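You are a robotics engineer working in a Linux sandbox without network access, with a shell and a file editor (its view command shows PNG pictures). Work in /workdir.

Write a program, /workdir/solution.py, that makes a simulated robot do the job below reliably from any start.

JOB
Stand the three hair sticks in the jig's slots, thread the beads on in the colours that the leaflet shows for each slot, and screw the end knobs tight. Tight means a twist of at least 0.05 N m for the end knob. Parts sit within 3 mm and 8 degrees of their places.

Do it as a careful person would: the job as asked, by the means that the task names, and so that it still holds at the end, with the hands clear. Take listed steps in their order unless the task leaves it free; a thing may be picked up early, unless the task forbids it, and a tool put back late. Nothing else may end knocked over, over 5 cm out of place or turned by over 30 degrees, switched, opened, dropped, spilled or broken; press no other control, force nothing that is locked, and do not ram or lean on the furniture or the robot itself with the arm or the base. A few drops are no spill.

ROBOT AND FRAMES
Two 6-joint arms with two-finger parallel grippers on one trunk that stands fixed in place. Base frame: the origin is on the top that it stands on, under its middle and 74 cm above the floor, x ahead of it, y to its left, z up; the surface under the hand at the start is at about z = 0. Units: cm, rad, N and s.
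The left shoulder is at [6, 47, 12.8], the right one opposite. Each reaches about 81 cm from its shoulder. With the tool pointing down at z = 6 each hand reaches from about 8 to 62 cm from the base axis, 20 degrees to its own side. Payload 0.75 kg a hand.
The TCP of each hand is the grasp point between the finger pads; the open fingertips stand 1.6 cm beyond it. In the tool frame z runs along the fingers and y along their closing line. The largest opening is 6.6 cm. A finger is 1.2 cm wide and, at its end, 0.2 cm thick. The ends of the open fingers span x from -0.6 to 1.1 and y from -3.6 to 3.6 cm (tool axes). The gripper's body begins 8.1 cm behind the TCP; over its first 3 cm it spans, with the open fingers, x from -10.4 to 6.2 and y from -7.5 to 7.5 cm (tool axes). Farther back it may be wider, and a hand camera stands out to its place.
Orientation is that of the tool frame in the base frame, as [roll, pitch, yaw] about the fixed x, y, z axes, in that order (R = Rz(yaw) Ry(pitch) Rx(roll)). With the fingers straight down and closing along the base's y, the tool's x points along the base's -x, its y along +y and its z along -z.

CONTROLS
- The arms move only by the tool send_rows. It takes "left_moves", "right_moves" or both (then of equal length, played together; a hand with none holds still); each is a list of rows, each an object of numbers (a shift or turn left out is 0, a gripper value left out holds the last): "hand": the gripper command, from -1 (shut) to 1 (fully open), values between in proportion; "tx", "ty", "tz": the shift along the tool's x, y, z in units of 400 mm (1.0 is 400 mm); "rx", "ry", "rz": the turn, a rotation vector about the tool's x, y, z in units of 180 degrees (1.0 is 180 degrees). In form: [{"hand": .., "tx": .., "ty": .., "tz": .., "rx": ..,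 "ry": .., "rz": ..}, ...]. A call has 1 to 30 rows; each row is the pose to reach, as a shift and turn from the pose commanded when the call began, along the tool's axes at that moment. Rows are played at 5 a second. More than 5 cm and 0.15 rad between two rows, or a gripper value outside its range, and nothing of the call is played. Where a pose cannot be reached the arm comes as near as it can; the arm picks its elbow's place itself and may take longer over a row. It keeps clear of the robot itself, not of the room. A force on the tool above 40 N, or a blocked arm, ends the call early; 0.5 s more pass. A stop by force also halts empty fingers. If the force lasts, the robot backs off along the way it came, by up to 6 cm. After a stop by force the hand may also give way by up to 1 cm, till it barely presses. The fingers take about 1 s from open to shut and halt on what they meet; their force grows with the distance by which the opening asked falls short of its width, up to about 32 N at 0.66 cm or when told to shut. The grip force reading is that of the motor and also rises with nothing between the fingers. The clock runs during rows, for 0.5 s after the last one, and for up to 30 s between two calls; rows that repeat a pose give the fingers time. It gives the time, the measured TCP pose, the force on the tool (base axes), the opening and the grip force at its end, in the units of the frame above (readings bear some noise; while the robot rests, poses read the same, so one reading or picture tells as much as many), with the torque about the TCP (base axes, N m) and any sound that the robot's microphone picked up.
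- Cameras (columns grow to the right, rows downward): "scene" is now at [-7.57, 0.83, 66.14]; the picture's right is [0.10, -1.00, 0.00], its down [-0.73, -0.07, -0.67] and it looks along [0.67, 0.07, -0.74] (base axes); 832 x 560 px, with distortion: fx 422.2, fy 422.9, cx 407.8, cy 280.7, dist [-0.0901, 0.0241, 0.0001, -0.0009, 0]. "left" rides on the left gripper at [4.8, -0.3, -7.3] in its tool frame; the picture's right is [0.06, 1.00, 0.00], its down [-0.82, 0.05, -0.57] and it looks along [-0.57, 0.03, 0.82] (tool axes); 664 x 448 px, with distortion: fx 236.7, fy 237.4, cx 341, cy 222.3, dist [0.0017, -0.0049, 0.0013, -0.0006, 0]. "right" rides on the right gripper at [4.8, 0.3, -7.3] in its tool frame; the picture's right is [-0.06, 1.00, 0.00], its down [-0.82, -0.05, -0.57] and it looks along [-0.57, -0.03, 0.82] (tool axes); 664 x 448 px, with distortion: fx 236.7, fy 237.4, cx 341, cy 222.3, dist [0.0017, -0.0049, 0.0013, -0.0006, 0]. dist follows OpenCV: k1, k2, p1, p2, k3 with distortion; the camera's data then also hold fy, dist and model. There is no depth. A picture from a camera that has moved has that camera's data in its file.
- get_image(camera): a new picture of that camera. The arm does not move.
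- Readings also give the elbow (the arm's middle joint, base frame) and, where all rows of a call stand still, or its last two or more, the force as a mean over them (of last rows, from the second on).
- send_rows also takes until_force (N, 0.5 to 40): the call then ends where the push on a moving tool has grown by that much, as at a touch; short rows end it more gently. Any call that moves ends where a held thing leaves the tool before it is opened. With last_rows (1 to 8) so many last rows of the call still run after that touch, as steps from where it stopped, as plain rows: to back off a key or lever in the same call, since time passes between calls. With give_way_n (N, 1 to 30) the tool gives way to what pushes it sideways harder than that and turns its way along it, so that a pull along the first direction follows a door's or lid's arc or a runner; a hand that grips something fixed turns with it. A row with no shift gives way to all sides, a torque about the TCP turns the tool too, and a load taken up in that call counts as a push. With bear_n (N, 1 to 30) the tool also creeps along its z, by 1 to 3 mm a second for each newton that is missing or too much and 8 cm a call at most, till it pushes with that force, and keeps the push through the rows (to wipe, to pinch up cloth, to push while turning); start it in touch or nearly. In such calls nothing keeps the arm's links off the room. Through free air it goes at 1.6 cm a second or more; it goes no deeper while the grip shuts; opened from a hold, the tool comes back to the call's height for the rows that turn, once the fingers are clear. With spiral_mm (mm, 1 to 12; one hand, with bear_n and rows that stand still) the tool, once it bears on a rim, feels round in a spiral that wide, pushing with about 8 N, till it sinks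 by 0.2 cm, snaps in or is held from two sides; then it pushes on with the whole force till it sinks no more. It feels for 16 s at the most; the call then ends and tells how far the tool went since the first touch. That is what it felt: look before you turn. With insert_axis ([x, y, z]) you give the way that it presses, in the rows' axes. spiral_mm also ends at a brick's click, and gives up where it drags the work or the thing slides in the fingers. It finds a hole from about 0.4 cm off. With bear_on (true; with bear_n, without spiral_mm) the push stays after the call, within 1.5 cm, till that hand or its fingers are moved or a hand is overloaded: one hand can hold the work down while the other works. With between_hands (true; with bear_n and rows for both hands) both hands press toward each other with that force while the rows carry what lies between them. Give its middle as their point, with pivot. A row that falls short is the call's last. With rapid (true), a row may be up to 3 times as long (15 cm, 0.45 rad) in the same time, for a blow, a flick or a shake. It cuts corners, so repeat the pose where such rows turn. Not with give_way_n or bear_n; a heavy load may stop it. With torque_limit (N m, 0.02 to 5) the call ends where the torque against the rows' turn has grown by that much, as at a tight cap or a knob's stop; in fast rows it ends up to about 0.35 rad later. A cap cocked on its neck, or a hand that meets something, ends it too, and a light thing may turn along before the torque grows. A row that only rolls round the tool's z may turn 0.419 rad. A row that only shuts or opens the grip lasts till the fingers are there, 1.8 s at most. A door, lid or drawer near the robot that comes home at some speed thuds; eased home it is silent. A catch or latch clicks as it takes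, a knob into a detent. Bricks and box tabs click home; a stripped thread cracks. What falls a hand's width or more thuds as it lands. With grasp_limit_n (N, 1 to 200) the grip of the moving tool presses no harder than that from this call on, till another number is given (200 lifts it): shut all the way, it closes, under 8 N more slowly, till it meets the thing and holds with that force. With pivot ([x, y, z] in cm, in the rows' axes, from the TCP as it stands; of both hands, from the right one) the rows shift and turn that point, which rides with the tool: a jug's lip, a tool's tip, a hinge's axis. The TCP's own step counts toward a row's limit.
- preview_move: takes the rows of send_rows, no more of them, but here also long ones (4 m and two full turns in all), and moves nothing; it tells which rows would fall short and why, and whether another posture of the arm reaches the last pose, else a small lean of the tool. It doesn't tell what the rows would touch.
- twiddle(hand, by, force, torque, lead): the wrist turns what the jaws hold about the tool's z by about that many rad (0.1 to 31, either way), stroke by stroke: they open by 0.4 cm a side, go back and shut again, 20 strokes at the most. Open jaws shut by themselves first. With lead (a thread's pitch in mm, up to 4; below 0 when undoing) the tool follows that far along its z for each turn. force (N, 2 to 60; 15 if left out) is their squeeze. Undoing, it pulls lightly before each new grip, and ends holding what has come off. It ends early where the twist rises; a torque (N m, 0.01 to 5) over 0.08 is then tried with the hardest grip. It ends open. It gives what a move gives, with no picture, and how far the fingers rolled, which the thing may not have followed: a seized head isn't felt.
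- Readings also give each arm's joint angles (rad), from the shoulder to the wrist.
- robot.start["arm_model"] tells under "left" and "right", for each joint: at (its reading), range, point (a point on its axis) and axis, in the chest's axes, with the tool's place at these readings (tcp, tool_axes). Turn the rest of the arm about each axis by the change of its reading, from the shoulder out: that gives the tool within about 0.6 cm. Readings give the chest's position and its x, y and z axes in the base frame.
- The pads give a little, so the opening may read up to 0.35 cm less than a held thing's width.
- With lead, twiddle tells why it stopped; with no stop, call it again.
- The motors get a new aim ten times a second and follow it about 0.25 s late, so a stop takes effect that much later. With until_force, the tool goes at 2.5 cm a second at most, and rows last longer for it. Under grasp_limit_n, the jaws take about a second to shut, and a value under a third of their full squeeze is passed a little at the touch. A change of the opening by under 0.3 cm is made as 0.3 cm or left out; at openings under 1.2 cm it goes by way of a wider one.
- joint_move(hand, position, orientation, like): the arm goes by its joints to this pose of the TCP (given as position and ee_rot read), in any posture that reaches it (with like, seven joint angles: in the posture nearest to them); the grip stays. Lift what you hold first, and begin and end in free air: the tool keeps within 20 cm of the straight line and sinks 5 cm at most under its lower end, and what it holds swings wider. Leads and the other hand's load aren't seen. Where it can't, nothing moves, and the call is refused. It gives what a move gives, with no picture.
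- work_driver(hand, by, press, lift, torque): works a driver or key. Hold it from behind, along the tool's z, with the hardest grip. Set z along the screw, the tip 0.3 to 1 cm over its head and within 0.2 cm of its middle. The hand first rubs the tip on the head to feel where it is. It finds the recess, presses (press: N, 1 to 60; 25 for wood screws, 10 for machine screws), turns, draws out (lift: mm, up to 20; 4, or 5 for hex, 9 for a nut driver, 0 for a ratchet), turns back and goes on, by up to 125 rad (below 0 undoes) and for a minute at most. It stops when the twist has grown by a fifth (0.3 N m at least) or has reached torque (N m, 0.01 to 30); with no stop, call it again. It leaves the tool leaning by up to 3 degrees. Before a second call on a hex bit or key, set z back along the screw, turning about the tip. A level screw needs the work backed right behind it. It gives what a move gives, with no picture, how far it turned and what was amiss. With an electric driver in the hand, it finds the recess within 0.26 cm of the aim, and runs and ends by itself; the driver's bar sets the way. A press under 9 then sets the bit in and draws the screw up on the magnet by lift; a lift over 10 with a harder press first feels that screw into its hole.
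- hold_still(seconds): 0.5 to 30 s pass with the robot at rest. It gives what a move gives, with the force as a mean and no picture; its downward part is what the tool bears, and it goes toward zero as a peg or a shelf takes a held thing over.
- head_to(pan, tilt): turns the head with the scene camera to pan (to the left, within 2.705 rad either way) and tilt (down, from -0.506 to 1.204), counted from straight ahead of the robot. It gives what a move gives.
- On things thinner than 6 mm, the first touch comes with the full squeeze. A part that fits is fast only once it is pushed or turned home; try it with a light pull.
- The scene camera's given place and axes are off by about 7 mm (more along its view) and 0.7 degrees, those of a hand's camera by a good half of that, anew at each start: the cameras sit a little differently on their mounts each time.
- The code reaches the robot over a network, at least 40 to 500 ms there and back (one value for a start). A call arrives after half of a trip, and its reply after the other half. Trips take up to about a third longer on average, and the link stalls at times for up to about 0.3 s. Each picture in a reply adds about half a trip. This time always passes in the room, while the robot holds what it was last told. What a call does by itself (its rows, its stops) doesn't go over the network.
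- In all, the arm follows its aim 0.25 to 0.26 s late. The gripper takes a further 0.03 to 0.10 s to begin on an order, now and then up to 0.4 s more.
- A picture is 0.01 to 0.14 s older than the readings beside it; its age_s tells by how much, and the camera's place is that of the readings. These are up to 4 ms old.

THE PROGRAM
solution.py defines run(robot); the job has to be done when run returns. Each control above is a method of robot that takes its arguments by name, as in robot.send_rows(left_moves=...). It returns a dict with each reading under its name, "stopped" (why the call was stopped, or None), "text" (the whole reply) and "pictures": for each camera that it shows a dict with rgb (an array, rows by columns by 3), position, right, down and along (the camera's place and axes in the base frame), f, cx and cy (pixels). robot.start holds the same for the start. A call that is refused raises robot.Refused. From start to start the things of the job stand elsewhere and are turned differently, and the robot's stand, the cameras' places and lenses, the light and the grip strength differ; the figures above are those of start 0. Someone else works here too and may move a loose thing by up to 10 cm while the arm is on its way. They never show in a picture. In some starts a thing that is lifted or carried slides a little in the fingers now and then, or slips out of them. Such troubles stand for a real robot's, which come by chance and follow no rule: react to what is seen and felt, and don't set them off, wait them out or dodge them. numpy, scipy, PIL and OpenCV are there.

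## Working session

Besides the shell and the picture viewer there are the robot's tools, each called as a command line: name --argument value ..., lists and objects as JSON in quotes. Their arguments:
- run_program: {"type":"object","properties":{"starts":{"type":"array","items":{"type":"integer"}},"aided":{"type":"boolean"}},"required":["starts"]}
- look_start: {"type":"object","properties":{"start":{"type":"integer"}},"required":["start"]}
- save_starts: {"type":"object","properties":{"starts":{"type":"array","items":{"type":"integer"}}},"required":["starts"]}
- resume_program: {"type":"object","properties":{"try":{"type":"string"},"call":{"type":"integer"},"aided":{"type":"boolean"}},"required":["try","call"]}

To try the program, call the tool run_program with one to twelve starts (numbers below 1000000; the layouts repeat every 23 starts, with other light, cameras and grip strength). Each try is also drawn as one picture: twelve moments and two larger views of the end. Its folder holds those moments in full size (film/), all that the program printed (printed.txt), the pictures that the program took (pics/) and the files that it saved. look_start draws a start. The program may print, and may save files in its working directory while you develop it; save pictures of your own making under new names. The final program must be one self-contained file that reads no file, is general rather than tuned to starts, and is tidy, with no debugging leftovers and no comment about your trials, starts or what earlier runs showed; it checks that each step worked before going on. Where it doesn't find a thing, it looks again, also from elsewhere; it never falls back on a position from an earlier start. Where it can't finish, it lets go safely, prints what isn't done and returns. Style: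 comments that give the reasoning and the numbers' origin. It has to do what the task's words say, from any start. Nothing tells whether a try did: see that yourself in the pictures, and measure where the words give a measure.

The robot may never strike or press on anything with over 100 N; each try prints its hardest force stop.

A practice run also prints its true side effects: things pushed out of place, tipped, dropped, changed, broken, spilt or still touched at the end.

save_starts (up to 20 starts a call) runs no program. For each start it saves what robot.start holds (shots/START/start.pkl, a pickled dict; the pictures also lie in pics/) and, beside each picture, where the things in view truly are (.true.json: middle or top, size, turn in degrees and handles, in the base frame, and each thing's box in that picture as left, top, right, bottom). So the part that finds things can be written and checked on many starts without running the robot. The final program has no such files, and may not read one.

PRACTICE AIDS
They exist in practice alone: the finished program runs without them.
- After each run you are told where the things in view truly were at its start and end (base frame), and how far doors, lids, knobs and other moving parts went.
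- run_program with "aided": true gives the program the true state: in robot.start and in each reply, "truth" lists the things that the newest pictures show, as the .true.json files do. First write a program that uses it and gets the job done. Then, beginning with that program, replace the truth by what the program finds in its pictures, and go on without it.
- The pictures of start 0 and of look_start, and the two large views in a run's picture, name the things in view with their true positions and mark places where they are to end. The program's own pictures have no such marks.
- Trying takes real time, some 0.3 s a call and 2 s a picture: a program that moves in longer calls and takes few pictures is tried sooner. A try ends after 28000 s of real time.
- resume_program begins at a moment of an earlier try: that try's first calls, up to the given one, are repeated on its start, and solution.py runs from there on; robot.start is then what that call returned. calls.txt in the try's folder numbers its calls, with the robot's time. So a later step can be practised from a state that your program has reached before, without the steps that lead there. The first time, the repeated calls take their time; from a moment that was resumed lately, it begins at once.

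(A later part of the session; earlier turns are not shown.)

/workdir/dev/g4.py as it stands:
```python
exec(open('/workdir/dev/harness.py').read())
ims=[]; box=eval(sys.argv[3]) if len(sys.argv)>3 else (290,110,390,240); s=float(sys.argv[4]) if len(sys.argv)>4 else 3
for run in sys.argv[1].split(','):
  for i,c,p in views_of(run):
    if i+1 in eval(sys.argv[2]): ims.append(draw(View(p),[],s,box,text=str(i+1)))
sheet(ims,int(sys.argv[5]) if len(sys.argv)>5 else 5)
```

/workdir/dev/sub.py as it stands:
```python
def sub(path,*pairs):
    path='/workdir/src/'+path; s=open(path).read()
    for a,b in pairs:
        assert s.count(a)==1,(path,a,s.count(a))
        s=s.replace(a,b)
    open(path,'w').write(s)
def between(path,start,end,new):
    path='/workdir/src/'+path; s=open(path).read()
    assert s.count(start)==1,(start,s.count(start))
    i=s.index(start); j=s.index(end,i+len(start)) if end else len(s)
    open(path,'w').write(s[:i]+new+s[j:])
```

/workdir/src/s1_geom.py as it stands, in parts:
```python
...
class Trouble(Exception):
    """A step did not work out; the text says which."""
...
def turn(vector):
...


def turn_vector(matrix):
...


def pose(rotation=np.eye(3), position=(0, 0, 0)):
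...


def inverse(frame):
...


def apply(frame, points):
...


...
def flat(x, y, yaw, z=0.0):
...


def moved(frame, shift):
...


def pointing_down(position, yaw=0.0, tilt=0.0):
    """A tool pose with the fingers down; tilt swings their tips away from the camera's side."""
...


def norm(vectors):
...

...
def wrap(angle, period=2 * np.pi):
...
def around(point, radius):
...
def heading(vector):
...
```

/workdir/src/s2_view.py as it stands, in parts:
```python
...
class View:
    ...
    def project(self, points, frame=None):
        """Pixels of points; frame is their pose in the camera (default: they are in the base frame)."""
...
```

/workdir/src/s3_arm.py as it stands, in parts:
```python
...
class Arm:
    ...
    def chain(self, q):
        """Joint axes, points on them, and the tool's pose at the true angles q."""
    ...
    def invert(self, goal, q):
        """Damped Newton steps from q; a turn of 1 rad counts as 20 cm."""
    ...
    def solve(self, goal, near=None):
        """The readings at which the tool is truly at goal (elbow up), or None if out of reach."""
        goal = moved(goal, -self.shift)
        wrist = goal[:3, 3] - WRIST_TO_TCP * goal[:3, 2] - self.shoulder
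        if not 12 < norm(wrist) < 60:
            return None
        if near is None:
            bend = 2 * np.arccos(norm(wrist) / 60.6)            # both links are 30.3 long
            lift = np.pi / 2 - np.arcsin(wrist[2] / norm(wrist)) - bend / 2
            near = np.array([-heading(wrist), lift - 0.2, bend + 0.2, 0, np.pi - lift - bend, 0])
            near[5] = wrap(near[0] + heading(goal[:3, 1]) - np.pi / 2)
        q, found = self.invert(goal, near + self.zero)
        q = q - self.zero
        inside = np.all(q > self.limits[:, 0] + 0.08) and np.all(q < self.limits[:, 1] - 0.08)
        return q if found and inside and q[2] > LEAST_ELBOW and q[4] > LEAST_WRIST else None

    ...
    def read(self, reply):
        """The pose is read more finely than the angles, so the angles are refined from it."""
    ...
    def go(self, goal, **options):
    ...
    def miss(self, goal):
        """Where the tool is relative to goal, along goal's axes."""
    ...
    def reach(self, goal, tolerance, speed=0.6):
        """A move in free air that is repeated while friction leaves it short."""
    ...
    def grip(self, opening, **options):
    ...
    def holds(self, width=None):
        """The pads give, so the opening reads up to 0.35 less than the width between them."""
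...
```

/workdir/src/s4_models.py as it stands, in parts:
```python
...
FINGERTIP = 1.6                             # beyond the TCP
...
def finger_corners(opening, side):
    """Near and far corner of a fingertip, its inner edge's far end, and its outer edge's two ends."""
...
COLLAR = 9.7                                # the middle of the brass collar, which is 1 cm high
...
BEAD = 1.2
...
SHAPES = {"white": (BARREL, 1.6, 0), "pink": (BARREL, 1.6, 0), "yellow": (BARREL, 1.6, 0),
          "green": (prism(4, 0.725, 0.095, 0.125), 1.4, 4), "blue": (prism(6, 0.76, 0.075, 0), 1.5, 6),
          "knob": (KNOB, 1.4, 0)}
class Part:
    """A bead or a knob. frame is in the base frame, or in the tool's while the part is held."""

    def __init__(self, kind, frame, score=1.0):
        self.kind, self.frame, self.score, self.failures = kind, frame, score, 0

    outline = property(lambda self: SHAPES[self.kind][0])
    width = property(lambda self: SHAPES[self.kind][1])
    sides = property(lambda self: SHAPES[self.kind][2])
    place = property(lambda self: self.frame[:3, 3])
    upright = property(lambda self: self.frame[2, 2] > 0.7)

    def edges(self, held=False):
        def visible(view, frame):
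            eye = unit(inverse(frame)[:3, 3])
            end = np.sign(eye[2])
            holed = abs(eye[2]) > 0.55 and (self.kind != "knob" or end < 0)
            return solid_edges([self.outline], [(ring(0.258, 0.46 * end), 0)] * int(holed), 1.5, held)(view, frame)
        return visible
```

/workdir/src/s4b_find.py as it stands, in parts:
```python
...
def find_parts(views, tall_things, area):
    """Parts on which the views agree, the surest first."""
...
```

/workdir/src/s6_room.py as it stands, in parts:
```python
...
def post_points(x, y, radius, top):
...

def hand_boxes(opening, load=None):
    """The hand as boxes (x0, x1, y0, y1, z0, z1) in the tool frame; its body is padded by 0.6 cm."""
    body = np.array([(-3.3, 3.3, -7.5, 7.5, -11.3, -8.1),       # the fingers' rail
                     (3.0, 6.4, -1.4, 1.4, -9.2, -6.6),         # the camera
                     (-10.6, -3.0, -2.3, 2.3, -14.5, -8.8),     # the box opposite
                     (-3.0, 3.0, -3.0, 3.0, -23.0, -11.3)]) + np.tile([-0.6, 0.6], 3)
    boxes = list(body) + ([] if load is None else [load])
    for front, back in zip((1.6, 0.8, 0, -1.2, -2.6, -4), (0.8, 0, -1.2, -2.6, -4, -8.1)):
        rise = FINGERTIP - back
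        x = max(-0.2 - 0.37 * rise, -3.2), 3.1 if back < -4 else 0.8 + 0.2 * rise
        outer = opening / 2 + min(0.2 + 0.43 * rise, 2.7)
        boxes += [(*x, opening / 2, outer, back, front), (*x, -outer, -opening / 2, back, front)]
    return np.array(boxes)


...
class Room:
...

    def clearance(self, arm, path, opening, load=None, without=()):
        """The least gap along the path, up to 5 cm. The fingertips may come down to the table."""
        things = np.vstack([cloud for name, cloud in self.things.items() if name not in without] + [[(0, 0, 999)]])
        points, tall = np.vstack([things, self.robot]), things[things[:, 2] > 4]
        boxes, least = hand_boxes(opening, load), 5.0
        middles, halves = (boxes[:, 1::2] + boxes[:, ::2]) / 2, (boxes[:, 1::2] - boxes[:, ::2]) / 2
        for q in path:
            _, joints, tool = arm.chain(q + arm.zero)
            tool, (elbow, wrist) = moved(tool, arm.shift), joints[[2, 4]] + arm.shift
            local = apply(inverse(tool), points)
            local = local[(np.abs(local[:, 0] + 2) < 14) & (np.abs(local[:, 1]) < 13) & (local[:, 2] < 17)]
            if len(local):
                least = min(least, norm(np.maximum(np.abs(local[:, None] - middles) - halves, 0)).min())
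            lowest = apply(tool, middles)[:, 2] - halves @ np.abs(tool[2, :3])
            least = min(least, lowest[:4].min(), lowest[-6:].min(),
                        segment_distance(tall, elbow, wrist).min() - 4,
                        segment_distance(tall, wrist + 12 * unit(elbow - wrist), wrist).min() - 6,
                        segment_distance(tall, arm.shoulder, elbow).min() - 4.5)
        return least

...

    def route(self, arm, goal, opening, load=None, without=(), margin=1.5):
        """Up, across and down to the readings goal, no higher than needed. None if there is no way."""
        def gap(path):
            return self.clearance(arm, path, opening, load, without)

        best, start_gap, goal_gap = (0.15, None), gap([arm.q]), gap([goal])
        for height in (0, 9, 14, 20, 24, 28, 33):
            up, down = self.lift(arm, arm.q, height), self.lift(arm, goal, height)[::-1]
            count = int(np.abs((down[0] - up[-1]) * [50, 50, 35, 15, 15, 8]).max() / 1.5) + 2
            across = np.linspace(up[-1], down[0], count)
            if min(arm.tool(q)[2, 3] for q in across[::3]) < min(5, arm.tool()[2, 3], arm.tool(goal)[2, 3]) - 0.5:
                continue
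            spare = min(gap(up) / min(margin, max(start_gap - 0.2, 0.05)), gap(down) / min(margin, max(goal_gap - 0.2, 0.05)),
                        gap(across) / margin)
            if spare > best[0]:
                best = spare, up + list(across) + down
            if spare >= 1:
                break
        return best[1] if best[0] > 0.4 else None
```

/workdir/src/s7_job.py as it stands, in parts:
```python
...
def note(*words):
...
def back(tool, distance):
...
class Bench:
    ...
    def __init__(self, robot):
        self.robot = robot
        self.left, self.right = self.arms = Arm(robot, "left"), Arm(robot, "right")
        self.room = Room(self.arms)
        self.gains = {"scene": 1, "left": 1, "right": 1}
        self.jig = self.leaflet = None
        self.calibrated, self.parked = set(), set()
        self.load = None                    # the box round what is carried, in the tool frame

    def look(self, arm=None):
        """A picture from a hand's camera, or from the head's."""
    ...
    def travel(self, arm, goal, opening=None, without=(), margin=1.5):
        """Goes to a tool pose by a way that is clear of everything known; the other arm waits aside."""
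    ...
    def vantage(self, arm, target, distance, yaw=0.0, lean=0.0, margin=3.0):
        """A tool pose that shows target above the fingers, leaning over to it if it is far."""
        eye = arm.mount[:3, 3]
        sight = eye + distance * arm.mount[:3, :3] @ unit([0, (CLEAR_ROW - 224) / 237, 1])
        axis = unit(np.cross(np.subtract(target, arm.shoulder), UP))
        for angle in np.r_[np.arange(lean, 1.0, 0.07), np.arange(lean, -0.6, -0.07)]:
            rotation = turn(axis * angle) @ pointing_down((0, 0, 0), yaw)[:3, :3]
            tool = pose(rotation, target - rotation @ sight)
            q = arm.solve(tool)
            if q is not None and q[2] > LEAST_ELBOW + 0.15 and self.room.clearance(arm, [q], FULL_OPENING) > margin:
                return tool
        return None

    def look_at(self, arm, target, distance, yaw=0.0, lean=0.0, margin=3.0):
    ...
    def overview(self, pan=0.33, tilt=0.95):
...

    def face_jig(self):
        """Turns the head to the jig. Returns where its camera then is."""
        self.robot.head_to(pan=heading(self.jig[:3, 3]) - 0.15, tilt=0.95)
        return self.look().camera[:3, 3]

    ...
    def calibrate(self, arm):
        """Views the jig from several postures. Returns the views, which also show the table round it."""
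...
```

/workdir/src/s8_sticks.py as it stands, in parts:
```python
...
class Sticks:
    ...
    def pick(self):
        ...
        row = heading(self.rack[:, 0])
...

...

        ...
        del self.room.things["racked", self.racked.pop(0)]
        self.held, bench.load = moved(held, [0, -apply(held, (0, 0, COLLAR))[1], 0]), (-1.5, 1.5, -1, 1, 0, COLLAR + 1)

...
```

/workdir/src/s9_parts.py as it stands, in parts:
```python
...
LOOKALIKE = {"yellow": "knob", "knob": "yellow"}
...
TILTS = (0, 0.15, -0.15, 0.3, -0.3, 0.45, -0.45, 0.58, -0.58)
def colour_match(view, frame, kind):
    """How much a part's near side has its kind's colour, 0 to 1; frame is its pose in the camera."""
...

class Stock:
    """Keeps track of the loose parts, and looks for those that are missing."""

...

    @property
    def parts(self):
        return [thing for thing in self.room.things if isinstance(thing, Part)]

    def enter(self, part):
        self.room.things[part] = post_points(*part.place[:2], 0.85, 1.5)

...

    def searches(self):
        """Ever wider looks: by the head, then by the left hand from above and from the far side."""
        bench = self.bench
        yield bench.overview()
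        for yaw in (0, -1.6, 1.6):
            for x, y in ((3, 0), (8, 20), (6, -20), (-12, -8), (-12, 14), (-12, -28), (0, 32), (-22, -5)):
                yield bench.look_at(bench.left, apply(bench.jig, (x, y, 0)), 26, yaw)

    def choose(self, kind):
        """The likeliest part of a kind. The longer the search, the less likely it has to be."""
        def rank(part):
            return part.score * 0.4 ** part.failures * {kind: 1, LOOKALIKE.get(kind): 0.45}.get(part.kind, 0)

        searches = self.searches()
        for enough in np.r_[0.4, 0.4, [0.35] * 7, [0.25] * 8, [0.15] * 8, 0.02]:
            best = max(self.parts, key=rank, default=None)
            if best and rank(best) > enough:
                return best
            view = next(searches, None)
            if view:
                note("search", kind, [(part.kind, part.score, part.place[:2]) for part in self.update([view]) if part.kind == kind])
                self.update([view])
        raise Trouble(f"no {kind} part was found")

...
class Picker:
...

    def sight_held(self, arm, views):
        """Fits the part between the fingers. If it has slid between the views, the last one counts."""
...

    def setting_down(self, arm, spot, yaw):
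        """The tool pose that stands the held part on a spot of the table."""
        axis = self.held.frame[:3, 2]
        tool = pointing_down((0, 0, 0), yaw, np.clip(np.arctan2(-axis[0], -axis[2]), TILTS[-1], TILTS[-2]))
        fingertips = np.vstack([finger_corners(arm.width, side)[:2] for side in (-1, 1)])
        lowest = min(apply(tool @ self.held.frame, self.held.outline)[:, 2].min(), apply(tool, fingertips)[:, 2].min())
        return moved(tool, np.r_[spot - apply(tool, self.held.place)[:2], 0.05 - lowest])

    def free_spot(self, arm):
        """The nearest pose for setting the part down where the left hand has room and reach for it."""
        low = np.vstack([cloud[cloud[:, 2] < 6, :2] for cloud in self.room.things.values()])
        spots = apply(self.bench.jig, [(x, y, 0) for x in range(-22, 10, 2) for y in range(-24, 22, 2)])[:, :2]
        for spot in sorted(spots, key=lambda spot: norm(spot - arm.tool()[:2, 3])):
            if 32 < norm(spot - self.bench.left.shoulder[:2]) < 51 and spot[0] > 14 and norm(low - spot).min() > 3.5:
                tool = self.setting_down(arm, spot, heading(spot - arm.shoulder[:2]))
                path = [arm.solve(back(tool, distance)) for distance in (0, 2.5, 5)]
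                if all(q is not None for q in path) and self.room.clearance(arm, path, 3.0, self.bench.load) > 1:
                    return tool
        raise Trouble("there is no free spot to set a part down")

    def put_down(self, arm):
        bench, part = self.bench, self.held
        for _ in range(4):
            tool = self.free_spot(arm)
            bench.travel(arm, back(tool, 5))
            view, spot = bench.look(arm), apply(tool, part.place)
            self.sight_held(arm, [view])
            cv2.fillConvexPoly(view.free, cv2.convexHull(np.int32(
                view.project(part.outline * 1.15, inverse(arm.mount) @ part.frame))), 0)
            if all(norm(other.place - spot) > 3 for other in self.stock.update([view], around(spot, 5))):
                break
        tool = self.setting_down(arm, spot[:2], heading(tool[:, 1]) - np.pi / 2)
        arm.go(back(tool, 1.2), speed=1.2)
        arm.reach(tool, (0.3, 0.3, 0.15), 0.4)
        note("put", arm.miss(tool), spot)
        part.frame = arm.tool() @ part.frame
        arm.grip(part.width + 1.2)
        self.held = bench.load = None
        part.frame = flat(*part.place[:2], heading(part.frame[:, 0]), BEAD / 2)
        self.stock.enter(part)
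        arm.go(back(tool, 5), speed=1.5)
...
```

```bash
cd /workdir; python - <<'EOF'
exec(open('dev/sub.py').read())
between('s3_arm.py',"            near = np.array([-heading(wrist)","        q, found = self.invert(goal, near",'''            sense = np.sign(self.axes[0, 2])                    # the arms are mirror images of each other
            near = np.array([sense * heading(wrist), lift - 0.2, bend + 0.2, 0, 0, 0])
            in_wrist = Rotation.from_matrix(self.chain(near)[2][:3, :3].T @ goal[:3, :3])
            near[3:] = in_wrist.as_euler("ZYZ") * [sense, 1, sense]
''')
sub('s6_room.py',("def hand_boxes(opening, load=None):","def hand_boxes(opening, load):"),
 ("boxes = list(body) + ([] if load is None else [load])","boxes = list(body) + [np.repeat(point, 2) + np.tile([-0.9, 0.9], 3) for point in load]"),
 ('"""The hand as boxes (x0, x1, y0, y1, z0, z1) in the tool frame; its body is padded by 0.6 cm."""','"""The hand and the points of its load as boxes (x0, x1, y0, y1, z0, z1); its body is padded by 0.6 cm."""'),
 ("def clearance(self, arm, path, opening, load=None,","def clearance(self, arm, path, opening, load=(),"),
 ("def route(self, arm, goal, opening, load=None,","def route(self, arm, goal, opening, load=(),"))
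sub('s7_job.py',("self.load = None                    # the box round what is carried, in the tool frame","self.load = ()                      # points of what is carried, in the tool frame"),
 ("for angle in np.r_[np.arange(lean, 1.0, 0.07), np.arange(lean, -0.6, -0.07)]:","for angle in np.r_[np.arange(lean, 0.9, 0.07), np.arange(lean, -0.6, -0.07)]:"))
import re
for f in ('s8_sticks.py','s9_parts.py','s9b_pins.py','s9z_run.py'):
    s=open('src/'+f).read()
    s=re.sub(r"( +)(self\.[a-z.]*held(?: = self\.sticks\.held)?) = bench\.load = None",r"\1\2 = None\n\1bench.load = ()",s)
    open('src/'+f,'w').write(s)
sub('s4_models.py',("self.kind, self.frame, self.score, self.failures = kind, frame, score, 0","self.kind, self.frame, self.score = kind, frame, score\n        self.sure, self.failures = False, 0"),
 ("    width = property(lambda self: SHAPES[self.kind][1])\n",""),
 ("    def edges(self, held=False):",'''    @property
    def width(self):
        """Between the fingers; a six-sided bead that lies on its side is taken by its corners."""
        return SHAPES[self.kind][1] / (np.cos(np.pi / 6) if self.sides == 6 and not self.upright else 1)

    def edges(self, held=False):'''))
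between('s9_parts.py',"class Stock:","    def sight_held(",'''def stances(kind, spot, lying):
    """Poses, 30 degrees apart, in which a part can rest at a spot."""
    _, width, sides = SHAPES[kind]
    if lying:
        on_side = pose(np.array([[0, 0, 1], [1, 0, 0], [0, 1, 0]]))
        return [flat(*spot, yaw, width / 2) @ on_side for yaw in np.radians(range(0, 360 if kind == "knob" else 180, 30))]
    return [flat(*spot, yaw, BEAD / 2) for yaw in np.radians(range(0, 360 // (sides or 12), 30))]


def fit_part(view, part, slack, reach):
    """Fits a part that rests on the table within slack of its pose."""
    spin = 0.2 if part.sides or not part.upright else 0
    return Fit(part.edges(), [(view, view.camera)], part.frame, [slack, slack, 0.1, 0, 0, spin], (reach, 4, 2, 1.5),
               pivot=pose(position=part.place))


class Stock:
    """Keeps track of the loose parts, and looks for those that are missing."""

    def __init__(self, bench):
        self.bench, self.room, self.parts = bench, bench.room, []

    def enter(self, part):
        self.room.things[part] = post_points(*part.place[:2], 0.85, 1.5)
        if part not in self.parts:
            self.parts.append(part)

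    def remove(self, part):
        self.parts.remove(part)
        del self.room.things[part]

    def update(self, views, area=WORK_AREA):
        """Enters what the views show; returns the known parts that they show."""
        tall, seen = [cloud for name, cloud in self.room.things.items() if not isinstance(name, Part)], []
        for found in find_parts(views, tall, area):
            part = min(self.parts, key=lambda known: norm(known.place - found.place), default=found)
            if norm(part.place - found.place) > 1.3 or part in seen:
                part = found
            elif found.score > part.score:
                part.kind, part.frame, part.score, part.sure = found.kind, found.frame, found.score, False
            self.enter(part)
            seen.append(part)
        return seen

    def choose(self, kind, searches):
        """The likeliest part of a kind. The longer the search, the less likely it has to be."""
        def rank(part):
            doubt = 0.45 - 0.04 * part.score if part.kind == LOOKALIKE.get(kind) and not part.sure else 0
            return (part.score if part.kind == kind else min(doubt, 0.7 * part.score)) * 0.5 ** part.failures

        for enough in np.linspace(0.4, 0.1, 13):
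            best = max(self.parts, key=rank, default=None)
            if best and rank(best) > enough:
                return best
            view = next(searches, None)
            if view:
                note("search", kind, [(part.kind, part.score, part.place[:2]) for part in self.update([view]) if part.kind == kind])
                self.update([view])
        return None

    def identify(self, view, part):
        """Settles from close by what a part is and how it rests. Returns whether it is one at all."""
        best = 0, None, None
        for lying in (False, True):
            for kind in {part.kind, LOOKALIKE.get(part.kind, part.kind)} if best[0] < 0.9 else ():
                fit = max((fit_part(view, Part(kind, frame), 0.3, 14) for frame in stances(kind, part.place[:2], lying)),
                          key=lambda fit: fit.support)
                colour = colour_match(view, inverse(view.camera) @ fit.frame, kind)
                note("  is it", kind, lying, fit.support, fit.count, colour, fit.frame[:3, 3] - part.place, fit.frame[:3, 2])
                if colour > 0.08 and fit.support - 0.03 * lying > best[0]:
                    best = fit.support - 0.03 * lying, kind, fit.frame
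        if best[0] < 0.55:
            return False
        part.kind, part.frame, part.score, part.sure = best[1], best[2], 1.0, True
        self.enter(part)
        return True


class Picker:
    """Picks parts off the table, and moves those that the left hand cannot take upright."""

    def __init__(self, bench, stock):
        self.bench, self.room, self.stock = bench, bench.room, stock
        self.held = None                    # the part in a hand

    @staticmethod
    def grasp(part, yaw, tilt):
        """The tool pose with the part between the fingertips and these just clear of the table."""
        # A knob has to sit on the wrist's axis to be turned, and high, to leave the fingers off the beads.
        x, gap = (0.05, 0.35) if part.kind == "knob" and tilt == 0 else (0.3 + 0.25 * tilt, 0.2 - 0.1 * abs(tilt))
        corner = max((0.79 - x) * np.sin(tilt), (-0.19 - x) * np.sin(tilt))
        depth = (part.place[2] - gap - corner) / np.cos(tilt)
        return pointing_down(part.place, yaw, tilt) @ pose(position=(-x, 0, depth - FINGERTIP))

    def plan(self, arm, part):
        """The yaw and tilt that take a part with the most room and most nearly along its hole, or None."""
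        count = (part.sides or 24) if part.upright else 2
        first = heading(part.frame[:, 0 if part.upright else 2])
        liked = heading(part.place - arm.shoulder) + 0.7 * (part.failures // 2) * (-1) ** part.failures
        ways = []
        for yaw, tilt in itertools.product(wrap(first + np.arange(count) * 2 * np.pi / count), TILTS):
            along = -self.grasp(part, yaw, tilt)[:3, 2] @ part.frame[:3, 2]
            askew = np.arccos(np.clip(along if part.kind == "knob" else abs(along), -1, 1))
            ways.append((2 * (tilt != 0 and part.upright) + 2 * askew + 0.1 * abs(wrap(yaw - liked)), yaw, tilt))
        best = np.inf, None
        for cost, yaw, tilt in sorted(ways):
            path = [arm.solve(back(self.grasp(part, yaw, tilt), distance)) for distance in (0, 3, 6) if cost < best[0]]
            if path and all(q is not None for q in path):
                gap = self.room.clearance(arm, path, part.width + 1.2, without=[part])
                if gap > 0.25 and cost + max(1 - gap, 0) < best[0]:
                    best = cost + max(1 - gap, 0), (yaw, tilt)
        return best[1]

    def approach(self, arm, part, way):
        """Looks at a part from 6 cm off. Returns whether it is there."""
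        self.bench.travel(arm, back(self.grasp(part, *way), 6), part.width + 1.2)
        view = self.bench.look(arm)
        part.score = 0.0
        self.stock.update([view], around(part.place, 7))
        if self.stock.identify(view, part):
            return True
        note("not there", part.kind, part.place, part.score)
        if part.score == 0:                 # it stays listed, so a false find is not tried again and again
            self.room.things[part] = np.empty((0, 3))
        return False

    def pick(self, arm, part, yaw, tilt):
        bench, opening = self.bench, part.width + 1.2
        bench.travel(arm, back(self.grasp(part, yaw, tilt), 5), opening)
        arm.go(back(self.grasp(part, yaw, tilt), 2.5), speed=1.2)
        fit = fit_part(bench.look(arm), part, 0.15, 8)
        note("close", part.kind, fit.support, fit.count, fit.frame[:3, 3] - part.place)
        if fit.support < 0.5:
            raise Trouble(f"the {part.kind} part is no longer in place")
        yaw += turn_vector(fit.frame @ inverse(part.frame))[2]
        part.frame = fit.frame
        tool = self.grasp(part, yaw, tilt)
        arm.reach(back(tool, 1.1), 0.2)
        arm.reach(tool, (0.1, 0.2, 0.13), 0.4)
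        held = inverse(arm.tool()) @ part.frame
        arm.grip(0, grasp_limit_n=15)
        note("grip", arm.miss(tool), arm.width, arm.squeeze)
        if not arm.holds(part.width):
            arm.grip(opening)
            raise Trouble(f"the fingers missed the {part.kind} part")
        if part.kind != "knob" and held[2, 2] > 0:      # a bead is the same either way up
            held = held @ pose(turn([0, np.pi, 0]))
        self.stock.remove(part)
        self.held = Part(part.kind, pose(held[:3, :3], held[:3, 3] * [1, 0, 1]))
        bench.load = [self.held.place]
        arm.go(back(arm.tool(), 3), speed=1.5, free=False)

''')
between('s9_parts.py',"    def setting_down(",None,'''    def setting_down(self, arm, spot, yaw):
        """The tool pose that sets the held part on a spot of the table, on its foot if possible.

        Let go within 30 degrees of upright it rocks on to its foot; it would tip over at 42."""
        axis = self.held.frame[:3, 2]
        tilt = np.arctan2(-axis[0], -axis[2])
        if abs(tilt) > max(TILTS) + 0.55:
            tilt -= np.copysign(np.pi / 2, tilt)
        tool = pointing_down((0, 0, 0), yaw, np.clip(tilt, min(TILTS), max(TILTS)))
        fingertips = np.vstack([finger_corners(arm.width, side)[:2] for side in (-1, 1)])
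        lowest = min(apply(tool @ self.held.frame, self.held.outline)[:, 2].min(), apply(tool, fingertips)[:, 2].min())
        return moved(tool, np.r_[spot - apply(tool, self.held.place)[:2], 0.05 - lowest])

    def put_down(self, arm):
        bench, part = self.bench, self.held
        for _ in range(4):
            spot, yaw = bench.free_spot(arm, lambda spot, yaw: self.setting_down(arm, spot, yaw), 3.5)
            bench.travel(arm, back(self.setting_down(arm, spot, yaw), 5))
            view = bench.look(arm)
            self.sight_held(arm, [view])
            outline = view.project(part.outline * 1.15, inverse(arm.mount) @ part.frame)
            cv2.fillConvexPoly(view.free, cv2.convexHull(np.int32(outline)), 0)
            if all(norm(other.place[:2] - spot) > 3 for other in self.stock.update([view], around(spot, 5))):
                break
        tool = self.setting_down(arm, spot, yaw)
        arm.go(back(tool, 1.2), speed=1.2)
        arm.reach(tool, (0.3, 0.3, 0.15), 0.4)
        note("put", arm.miss(tool), spot)
        arm.grip(arm.width + 1.3)
        self.held, bench.load = None, ()
        part.frame, part.sure = flat(*spot, yaw, BEAD / 2), True
        self.stock.enter(part)
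        arm.go(back(tool, 5), speed=1.5)

    def way_for(self, part):
        """The arm, and its yaw and tilt, for a part. The right arm serves only where the left does not reach."""
        bench = self.bench
        for arm in bench.arms:
            way = self.plan(arm, part)
            if way and arm not in bench.calibrated:
                self.stock.update(bench.calibrate(arm))
                way = self.plan(arm, part)
            if way:
                return arm, way
        return None, None

    def fetch(self, kind):
        """Ends with a part of the kind upright in the left hand."""
        bench, searches = self.bench, self.bench.searches()
        for _ in range(14):
            part = self.stock.choose(kind, searches)
            if part is None:
                continue
            # How it rests is seen only from close by; till then it is planned for as a round bead.
            first_arm, way = self.way_for(Part("white", flat(*part.place[:2], 0, BEAD / 2), known=part))
            note("fetch", kind, part.kind, part.score, part.place[:2], first_arm and first_arm.side, way)
            part.failures += 1
            if not way or not self.approach(first_arm, part, way):
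                continue
            arm, way = self.way_for(part)
            if part.kind != kind:
                part.failures = 0
            elif way and (arm is first_arm or self.approach(arm, part, way)):
                self.pick(arm, part, *way)
                if arm is bench.left and way[1] == 0 and part.upright:
                    return
                self.put_down(arm)
        raise Trouble(f"no {kind} part could be taken")
''')
sub('s9_parts.py',('''            # How it rests is seen only from close by; till then it is planned for as a round bead.
            first_arm, way = self.way_for(Part("white", flat(*part.place[:2], 0, BEAD / 2), known=part))
''','''            # How it is turned is seen only from close by; till then any way to it will do for a look.
            for part.frame in stances(part.kind, part.place[:2], False):
                first_arm, way = self.way_for(part)
                if way:
                    break
'''))
sub('s7_job.py',("    def face_jig(self):",'''    def searches(self):
        """Ever wider looks: by the head, then by the left hand from above, from three sides in turn."""
        for yaw in (0, -1.6, 1.6):
            for pan, tilt in ((0.33, 0.95), (0.8, 1.15), (-0.4, 1.15)):
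                yield self.overview(pan, tilt)
            for x, y in ((3, 0), (8, 20), (6, -20), (-12, -8), (-12, 14), (-12, -28), (0, 32), (-22, -5)):
                yield self.look_at(self.left, apply(self.jig, (x, y, 0)), 26, yaw)

    def free_spot(self, arm, placing, room):
        """The nearest spot with so much room round it, well in the left hand's reach, and a yaw for it.

        placing(spot, yaw) is the tool pose that sets the load down there."""
        low = np.vstack([cloud[cloud[:, 2] < 6, :2] for cloud in self.room.things.values()])
        spots = apply(self.jig, [(x, y, 0) for x in range(-22, 10, 2) for y in range(-24, 22, 2)])[:, :2]
        for spot in sorted(spots, key=lambda spot: norm(spot - arm.tool()[:2, 3])):
            if 32 < norm(spot - self.left.shoulder[:2]) < 51 and spot[0] > 14 and norm(low - spot).min() > room:
                for yaw in heading(spot - arm.shoulder[:2]) + np.array([0, 0.6, -0.6]):
                    path = [arm.solve(back(placing(spot, yaw), distance)) for distance in (0, 2.5, 5)]
                    if all(q is not None for q in path) and self.room.clearance(arm, path, 3.0, self.load) > 1:
                        return spot, yaw
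        raise Trouble("there is no free spot to set things down")

    def face_jig(self):'''))
sub('s8_sticks.py',("self.held, bench.load = moved(held, [0, -apply(held, (0, 0, COLLAR))[1], 0]), (-1.5, 1.5, -1, 1, 0, COLLAR + 1)",
   "self.held = moved(held, [0, -apply(held, (0, 0, COLLAR))[1], 0])\n        bench.load = apply(self.held, np.arange(0.3, 15)[:, None] * UP)"))
EOF
grep -n "load" src/*.py | grep -v "^src/s6"
```

```text
src/s7_job.py:31:        self.load = ()                      # points of what is carried, in the tool frame
src/s7_job.py:53:        if not arm.in_step and self.room.clearance(arm, [arm.q], arm.width, self.load, without) > 2:
src/s7_job.py:56:            arm, q, max(arm.width, opening or 0), self.load, without, margin)
src/s7_job.py:104:        placing(spot, yaw) is the tool pose that sets the load down there."""
src/s7_job.py:111:                    if all(q is not None for q in path) and self.room.clearance(arm, path, 3.0, self.load) > 1:
src/s8_sticks.py:122:        bench.load = apply(self.held, np.arange(0.3, 15)[:, None] * UP)
src/s8_sticks.py:212:        bench.load = ()
src/s9_parts.py:167:        bench.load = [self.held.place]
src/s9_parts.py:212:        self.held, bench.load = None, ()
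src/s9b_pins.py:113:        bench.load = ()
src/s9b_pins.py:139:        bench.load = ()
src/s9z_run.py:58:            bench.load = ()
```

run_program --starts '[1,4]' --aided true

```text
start 1: the program ran to its end; ended at 1157 s after 807 calls; force stops 0; side effects: none; picture: runs/022_start1/film.png
truly, at the start (base frame, cm): hair stick middle [28.7, 40.4, 8.6], turned -67.0 degrees; green bead middle [29.7, -8.6, 0.6], turned 159.0 degrees; white bead middle [34.3, 33.4, 0.6], turned 71.0 degrees; pink bead middle [26.9, -4.0, 0.6], turned 169.0 degrees; white bead middle [45.5, 40.6, 0.6], turned -120.0 degrees; hair stick middle [33.3, 40.6, 8.6], turned -132.0 degrees; blue bead middle [24.1, 16.4, 0.6], turned -117.0 degrees; yellow bead middle [38.5, -1.7, 0.6], turned 146.0 degrees; blue bead middle [24.1, 27.7, 0.6], turned 27.0 degrees; white bead middle [33.8, -7.1, 0.6], turned -178.0 degrees; hair stick middle [38.2, 40.5, 8.6], turned -22.0 degrees; pink bead middle [34.3, 47.1, 0.6], turned -3.0 degrees; green bead middle [43.4, 13.1, 0.6], turned -30.0 degrees; yellow bead middle [13.8, 35.1, 0.6], turned 158.0 degrees; pink bead middle [18.9, 29.5, 0.6], turned 41.0 degrees; end knob middle [46.6, 8.8, 0.7], turned -61.0 degrees
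truly, at the end (base frame, cm): hair stick middle [32.9, 11.1, 9.0], turned -90.0 degrees; green bead middle [33.1, 22.9, 12.0], turned 176.0 degrees; white bead middle [33.1, 22.9, 13.2], turned 68.0 degrees; pink bead middle [32.8, 11.0, 12.0], turned -128.0 degrees; white bead middle [33.0, 23.0, 15.6], turned -124.0 degrees; hair stick middle [16.8, 15.9, 0.6], turned 169.0 degrees; blue bead middle [16.3, 12.7, 0.8], turned -10.0 degrees; yellow bead middle [16.0, 11.6, 0.8], turned -11.0 degrees; blue bead middle [15.9, 10.3, 0.8], turned -8.0 degrees; white bead middle [15.7, 9.1, 0.8], turned -10.0 degrees; hair stick middle [33.0, 22.9, 9.0], turned -90.0 degrees; pink bead middle [32.7, 10.9, 15.6], turned -2.0 degrees; green bead middle [32.7, 10.9, 13.2], turned 1.0 degrees; yellow bead middle [32.7, 10.9, 14.4], turned -110.0 degrees; pink bead middle [33.0, 22.9, 14.4], turned 99.0 degrees; end knob middle [33.0, 23.0, 16.9], turned 83.0 degrees
While trying to screw the knob tight in slot 2: the knob did not catch the thread.
While trying to screw the knob tight in slot 2: the knob did not catch the thread.
While trying to screw the knob tight in slot 2: stopped in row 24 (left hand): the held thing left the tool.
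While trying to screw the knob tight in slot 2: the pin in slot 2 was not made out.
While trying to screw the knob tight in slot 2: the pin in slot 2 was not made out.
While trying to screw the knob tight in slot 2: the pin in slot 2 was not made out.
While trying to screw the knob tight in slot 2: the pin in slot 2 was not made out.
Not done: screw the knob tight in slot 2; screw the knob tight in slot 3
calls 807 cpu 32

start 4: the program ran to its end; ended at 1589 s after 1013 calls; force stops 0; side effects: none; picture: runs/022_start4/film.png
truly, at the start (base frame, cm): hair stick middle [28.9, 39.6, 8.6], turned -68.0 degrees; green bead middle [42.5, 13.0, 0.6], turned -93.0 degrees; white bead middle [24.9, 8.4, 0.6], turned -78.0 degrees; pink bead middle [28.9, -2.2, 0.6], turned 28.0 degrees; white bead middle [42.7, 18.6, 0.6], turned 171.0 degrees; hair stick middle [33.5, 39.8, 8.6], turned -133.0 degrees; blue bead middle [41.0, 9.3, 0.6], turned -76.0 degrees; yellow bead middle [24.5, -7.2, 0.6], turned 152.0 degrees; blue bead middle [25.5, 32.4, 0.6], turned -150.0 degrees; white bead middle [37.9, 1.8, 0.6], turned -89.0 degrees; hair stick middle [38.4, 39.7, 8.6], turned -23.0 degrees; pink bead middle [34.8, 29.8, 0.6], turned 17.0 degrees; green bead middle [19.0, -0.7, 0.6], turned 71.0 degrees; yellow bead middle [26.0, 47.3, 0.6], turned 129.0 degrees; pink bead middle [40.2, 25.4, 0.6], turned 153.0 degrees; end knob middle [43.5, 3.1, 0.7], turned -98.0 degrees
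truly, at the end (base frame, cm): hair stick middle [33.1, 11.2, 9.0], turned -91.0 degrees; green bead middle [33.1, 22.8, 12.0], turned -7.0 degrees; white bead middle [32.8, 17.1, 15.6], turned 46.0 degrees; pink bead middle [33.1, 11.3, 15.6], turned -167.0 degrees; white bead middle [33.1, 22.8, 13.2], turned -107.0 degrees; hair stick middle [32.9, 17.1, 9.0], turned -90.0 degrees; blue bead middle [32.8, 17.1, 14.4], turned -118.0 degrees; yellow bead middle [32.8, 17.1, 13.2], turned -28.0 degrees; blue bead middle [32.9, 17.1, 12.0], turned -116.0 degrees; white bead middle [33.1, 22.7, 15.6], turned -39.0 degrees; hair stick middle [33.0, 22.8, 9.0], turned -91.0 degrees; pink bead middle [33.1, 22.8, 14.4], turned -95.0 degrees; green bead middle [33.1, 11.3, 13.2], turned 165.0 degrees; yellow bead middle [33.1, 11.3, 14.4], turned 111.0 degrees; pink bead middle [33.1, 11.3, 12.0], turned 94.0 degrees; end knob middle [33.1, 22.8, 16.9], turned -71.0 degrees
While trying to thread bead 3 in slot 3: the bead is not on the stick.
While trying to thread bead 4 in slot 3: the bead did not slide down the pin.
While trying to thread bead 4 in slot 3: the bead did not slide down the pin.
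While trying to thread bead 4 in slot 3: the bead is not on the stick.
While trying to thread bead 4 in slot 3: the bead did not slide down the pin.
While trying to screw the knob tight in slot 2: stopped in row 9 (left hand): the held thing left the tool.
While trying to screw the knob tight in slot 2: stopped in row 4 (left hand): the held thing left the tool.
While trying to screw the knob tight in slot 3: stopped in row 9 (left hand): the held thing left the tool.
The job is done.
calls 1013 cpu 34
```

```bash
cd /workdir; cut -c1-110 runs/022_start1/notes.txt | awk '/screw the knob tight in slot 1/{p=1} p' | grep -v -e 'is it' -e close -e 'fetch' | head -90
```

```text
588| == screw the knob tight in slot 1 766.80 588
598| grip [ 0.04 -0.04 -0.07] 1.32 13.60
604| held 0.90 151 [-0.02  0.    1.24] [-0.05  0.   -0.11] [-0.04  0.   -1.  ]
604| pin 0.32 [ 0.04  0.02 15.5 ]
606| aimed [-0.02 -0.02  0.18]
608| pressed [-0.07 -0.07 -0.37] [3.10 -1.50 7.80]
612| caught? 1.29 0.07 0.43
616| knob 0.84 0.92 [-0.16 -0.15  0.01]
618| regrip [-0.07  0.03 -0.04] 1.30 33.20
621| stroke True 9.22 1.30 0.03
624| knob 0.99 0.94 [0.04 0.01 0.01]
626| regrip [-0.07 -0.08  0.15] 1.27 33.30
629| stroke True 14.80 1.27 0.04
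632| knob 0.93 0.86 [ 0.11  0.14 -0.01]
634| regrip [-0.07  0.02 -0.03] 1.30 33.30
637| stroke True 20.38 1.30 0.01
640| knob 0.88 0.88 [0.11 0.19 0.01]
642| regrip [-0.07 -0.04 -0.01] 1.30 33.00
645| stroke True 25.97 1.27 0.01
648| knob 0.91 0.92 [0.19 0.25 0.  ]
650| regrip [-0.07 -0.04  0.13] 1.27 33.10
653| stroke True 31.56 1.27 0.02
656| knob 0.60 0.15 [ 0.36 -0.11  0.01]
659| regrip [-0.09 -0.08 -0.04] 1.27 33.20
662| stroke True 37.15 1.25 0.03
665| knob 0.95 0.92 [-0.06  0.23  0.01]
668| regrip [-0.08 -0.04  0.08] 1.27 32.90
670| STOPPED send_rows stopped in row 5 (left hand): the torque grew by the amount asked; the commanded pose i
670| stroke False 37.95 1.27 -0.01
672| STOPPED send_rows stopped in row 12 (left hand): the torque grew by the amount asked; the commanded pose 
672| snug 1.74 1.27 0.07
674| STOPPED send_rows stopped in row 7 (left hand): the torque grew by the amount asked; the commanded pose i
674| snug 1.70 1.27 0.07
677| == screw the knob tight in slot 2 942.50 677
687| grip [-0.17 -0.05 -0.07] 1.32 13.20
693| held 0.83 137 [ 0.27 -0.    1.4 ] [ 0.14 -0.    0.03] [-0.02 -0.   -1.  ]
693| pin 0.35 [ 0.02  0.04 15.5 ]
695| aimed [-0.03 -0.06  0.09]
697| pressed [ 0.01 -0.   -0.4 ] [2.70 -3.70 3.90]
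701| caught? 1.08 0.27 0.24
701| TROUBLE the knob did not catch the thread
708| held 0.64 108 [0.41 0.02 1.39] [ 0.14  0.02 -0.02] [-0.06 -0.01 -1.  ]
708| pin 0.22 [-0.71 -0.41 15.48]
712| aimed [ 0.   -0.04  0.01]
714| pressed [-0.24  0.02 -0.29] [2.20 -3.40 9.60]
718| caught? 0.62 0.25 0.03
718| TROUBLE the knob did not catch the thread
721| held 0.69 59 [ 0.26 -0.    1.32] [-0.15 -0.02 -0.07] [-0.09 -0.01 -1.  ]
723| put [-0.02  0.06 -0.14] [23.88 16.31]
736| grip [-0.11  0.08  0.01] 1.48 12.60
738| STOPPED send_rows stopped in row 24 (left hand): the held thing left the tool; the commanded pose is now 
738| TROUBLE stopped in row 24 (left hand): the held thing left the tool
749| grip [-0.07 -0.1  -0.06] 1.30 14.80
755| held 0.86 145 [ 0.05 -0.    1.24] [-0.01 -0.   -0.02] [-0.03 -0.   -1.  ]
755| pin 0.07 [-0.39  0.59 15.48]
755| TROUBLE the pin in slot 2 was not made out
757| held 0.93 77 [0.04 0.   1.29] [-0.01  0.01  0.05] [-0.02 -0.   -1.  ]
759| put [0.   0.09 0.02] [23.8  20.31]
769| grip [ 0.08 -0.02  0.1 ] 1.32 13.70
775| held 0.86 143 [-0.05 -0.    1.27] [-0.03 -0.   -0.04] [-0.03 -0.   -1.  ]
775| pin 0.08 [-0.43  0.69 15.48]
775| TROUBLE the pin in slot 2 was not made out
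780| held 0.87 145 [-0.06  0.    1.27] [-0.    0.   -0.01] [-0.05  0.   -1.  ]
780| pin 0.07 [-0.67  0.69 15.47]
780| TROUBLE the pin in slot 2 was not made out
782| held 0.90 75 [-0.06 -0.    1.29] [ 0.   -0.    0.03] [-0.04  0.   -1.  ]
784| put [-0.03  0.09  0.04] [23.8  20.31]
794| grip [ 0.06 -0.08  0.15] 1.32 14.20
800| held 0.84 141 [-0.04 -0.    1.24] [-0.12 -0.   -0.08] [-0.04 -0.   -1.  ]
800| pin 0.07 [-0.41 -0.31 15.49]
800| TROUBLE the pin in slot 2 was not made out
802| held 0.88 73 [-0.04  0.    1.27] [0.   0.   0.02] [-0.03 -0.   -1.  ]
804| put [ 0.   -0.07  0.02] [23.8  20.31]
```

```bash
cd /workdir; cut -c1-110 runs/022_start4/notes.txt | awk '/thread bead 3 in slot 3/{p=1} p' | grep -e '==' -e TROUB -e '| on' -e pin -e caught -e pressed -e snug -e through -e put -e 'search' | head -70
```

```text
433| == thread bead 3 in slot 3 588.70 433
447| pin 0.52 [-0.16 -0.   15.5 ]
456| through 0.36
461| on yellow 0.30 0.90 [ 0.18 -0.84  2.43]
461| TROUBLE the bead is not on the stick
464| on yellow 0.85 0.46 [ 0.24 -1.18  2.38]
464| == thread bead 4 in slot 1 632.90 464
478| pin 0.49 [ 0.24  0.   15.5 ]
485| through 0.47
489| on white 1.00 0.89 [ 0.04 -0.12  2.54]
489| == thread bead 4 in slot 2 668.20 489
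503| pin 0.60 [-0.2   0.04 15.5 ]
509| through 0.41
513| on white 1.00 0.93 [ 0.03 -0.1   2.56]
513| == thread bead 4 in slot 3 707.60 513
513| fetch pink pink 0.91 [28.8 -1.6] left [-1.05 0]
515|   is it pink False 0.91 73 0.83 [-0.1   0.12  0.03] [-0. -0.  1.]
518| close pink 0.94 91 [0.06 0.02 0.01]
527| pin 0.33 [-0.21 -0.5  15.49]
530| TROUBLE the bead did not slide down the pin
536| pin 0.34 [-0.39 -0.54 15.49]
541| TROUBLE the bead did not slide down the pin
546| put [0.03 0.08 0.15] [24.89  9.68]
548| fetch pink pink 1.00 [24.89  9.68] left [-0.52 0]
550|   is it pink False 0.97 77 0.74 [0.04 0.1  0.03] [-0. -0.  1.]
553| close pink 0.96 94 [0.02 0.04 0.06]
564| pin 0.34 [-0.37 -0.5  15.49]
572| through 0.24
576| on pink 0.20 0.00 [ 0.23 -0.66  2.22]
576| TROUBLE the bead is not on the stick
579| on pink 0.17 0.00 [ 0.24 -0.63  2.23]
582| search pink [[pink 0.74 [18.4  8.2]]]
582| fetch pink pink 0.74 [18.4  8.2] left [-1.31 0]
584|   is it pink False 0.94 78 0.79 [-0.09  0.15  0.03] [-0.  0.  1.]
587| close pink 0.97 94 [ 0.02  0.03 -0.01]
597| pin 0.35 [ 0.   -0.34 15.5 ]
600| TROUBLE the bead did not slide down the pin
605| put [0.04 0.08 0.08] [24.89  9.68]
607| fetch pink pink 1.00 [24.89  9.68] left [-0.52 0]
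609|   is it pink False 0.95 74 0.74 [-0.08  0.03  0.02] [-0.  0.  1.]
612| close pink 0.99 96 [ 0.02 -0.01  0.04]
622| pin 0.38 [ 0.36  0.28 15.49]
630| through 0.42
634| on pink 0.73 0.70 [0.82 0.18 2.25]
634| == screw the knob tight in slot 1 884.60 634
650| put [0.09 0.01 0.07] [24.85  5.68]
666| pin 0.33 [ 0.22  0.   15.5 ]
670| pressed [-0.1  -0.02 -0.25] [2.10 -2.00 9.10]
674| caught? 1.32 0.01 0.38
733| snug 1.25 1.27 0.07
735| snug 1.13 1.27 0.04
738| == screw the knob tight in slot 2 1086.90 738
753| pin 0.34 [-0.24  0.04 15.5 ]
759| pressed [-0.09 -0.04 -0.17] [1.20 -1.00 8.00]
763| caught? 1.18 0.00 0.20
822| TROUBLE stopped in row 9 (left hand): the held thing left the tool
835| TROUBLE stopped in row 4 (left hand): the held thing left the tool
856| snug 2.31 1.28 0.10
858| snug 2.29 1.28 0.08
861| == screw the knob tight in slot 3 1316.00 861
875| put [-0.07 -0.01  0.01] [28.81  1.64]
891| pin 0.31 [ 0.34  0.3  15.49]
895| pressed [-0.01 -0.02 -0.22] [3.20 -4.70 4.90]
899| caught? 1.11 0.00 0.39
981| TROUBLE stopped in row 9 (left hand): the held thing left the tool
994| snug: no stop 1.56 0.01
1006| snug 2.39 1.28 0.03
1008| snug 2.36 1.27 0.04
```

```bash
cd /workdir; cut -c1-100 runs/022_start4/notes.txt | awk '/screw the knob tight in slot 2/{p=1} p' | grep -e knob -e regrip -e stroke -e snug -e TROUB | grep -v -e 'is it' -e fetch -e close | sed 's/stopped in row//; s/(left hand)//' | paste -sd' ' | sed 's/ \([0-9]*\)| knob/\n\1| knob/g' | cut -c1-210; python dev/g4.py 022_start4 "(447,461,527,572,666,674,763,891,899,902,962,985)" "(290,95,390,235)" 2.1 6
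```

```text
738| == screw the knob tight in slot 2 1086.90 738
767| knob 0.75 0.94 [-0.22  0.12  0.02] 769| regrip [-0.09  0.02 -0.09] 1.27 33.60 772| stroke True 9.19 1.27 0.02
775| knob 0.87 0.93 [-0.11  0.07  0.  ] 777| regrip [-0.03 -0.02  0.01] 1.27 32.90 780| stroke True 14.78 1.27 -0.01
783| knob 0.87 0.86 [-0.06  0.16  0.02] 785| regrip [-0.12 -0.1   0.09] 1.27 32.80 788| stroke True 20.37 1.28 0.04
791| knob 0.80 0.93 [0.21 0.33 0.02] 793| regrip [-0.01 -0.03  0.03] 1.27 33.00 796| stroke True 25.96 1.27 0.03
799| knob 0.93 0.95 [0.17 0.36 0.  ] 801| regrip [-0.11  0.02  0.03] 1.30 33.20 804| stroke True 31.55 1.30 0.01
807| knob 0.67 0.21 [ 0.45 -0.09 -0.  ] 809| regrip [-0.1   0.03 -0.01] 1.26 32.50 812| stroke True 37.15 1.20 0.04
815| knob 0.68 0.30 [ 0.16 -0.13  0.  ] 817| regrip [-0.08 -0.03  0.04] 1.24 33.30 819| stroke False 37.84 1.22 0.01 822| TROUBLE  9 : the held thing left the tool
829| knob 0.67 0.11 [ 0.52 -0.08 -0.01] 832| regrip [-0.09  0.09  0.1 ] 1.21 32.90 835| TROUBLE  4 : the held thing left the tool
842| knob 0.72 0.18 [ 0.17 -0.13  0.  ] 845| regrip [ 0.14  0.13 -0.07] 0.00 26.30
849| knob 0.94 0.94 [-0.17  0.1   0.  ] 852| regrip [ 0.04  0.05 -0.06] 1.28 32.60 854| stroke False 38.14 1.28 -0.02 856| snug 2.31 1.28 0.10 858| snug 2.29 1.28 0.08 861| == screw the knob tight in slot 3 131
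903| knob 0.88 0.98 [0.23 0.44 0.01] 905| regrip [ 0.01 -0.04 -0.06] 1.28 32.60 908| stroke True 9.26 1.28 0.01
911| knob 0.80 0.99 [ 0.21  0.4  -0.01] 913| regrip [-0.09 -0.04 -0.04] 1.28 32.90 916| stroke True 14.85 1.28 0.03
919| knob 0.53 0.06 [ 0.54 -0.15 -0.01] 921| regrip [ 0.16  0.29 -0.08] 0.00 26.10
925| knob 0.81 0.96 [-0.35  0.44  0.02] 930| regrip [ 0.09 -0.01 -0.01] 1.28 32.90 933| stroke True 20.45 1.28 0.01
936| knob 0.56 0.05 [ 0.25 -0.06 -0.01] 938| regrip [-0.06  0.08 -0.02] 1.24 32.80 941| stroke True 26.04 1.22 0.01
944| knob 0.63 0.04 [ 0.13 -0.2  -0.01] 946| regrip [ 0.12  0.16 -0.1 ] 0.00 24.80
950| knob 0.65 0.03 [-0.05 -0.17  0.  ] 953| regrip [ 0.13  0.09 -0.19] 0.00 25.30
957| knob 0.65 0.01 [-0.09 -0.13  0.  ] 959| regrip [-0.14 -0.04  0.06] 1.22 32.90 962| stroke True 31.63 1.22 0.04
965| knob 0.64 0.04 [-0.08 -0.12  0.  ] 967| regrip [-0.04  0.07  0.03] 1.24 32.70 970| stroke True 37.23 1.21 0.02
973| knob 0.67 0.08 [-0.08 -0.25 -0.01] 976| regrip [-0.06 -0.06  0.01] 1.24 32.70 978| stroke False 38.27 1.22 0.01 981| TROUBLE  9 : the held thing left the tool
988| knob 0.58 0.03 [ 0.47 -0.04  0.  ] 990| regrip [-0.06  0.01  0.  ] 1.24 33.20 992| stroke False 38.56 0.00 -0.01 994| snug: no stop 1.56 0.01
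997| knob 0.75 0.96 [ 0.27  0.15 -0.  ] 1002| regrip [-0.06 -0.07 -0.03] 1.30 32.70 1004| stroke False 38.78 1.28 0.01 1006| snug 2.39 1.28 0.03 1008| snug 2.36 1.27 0.04
```

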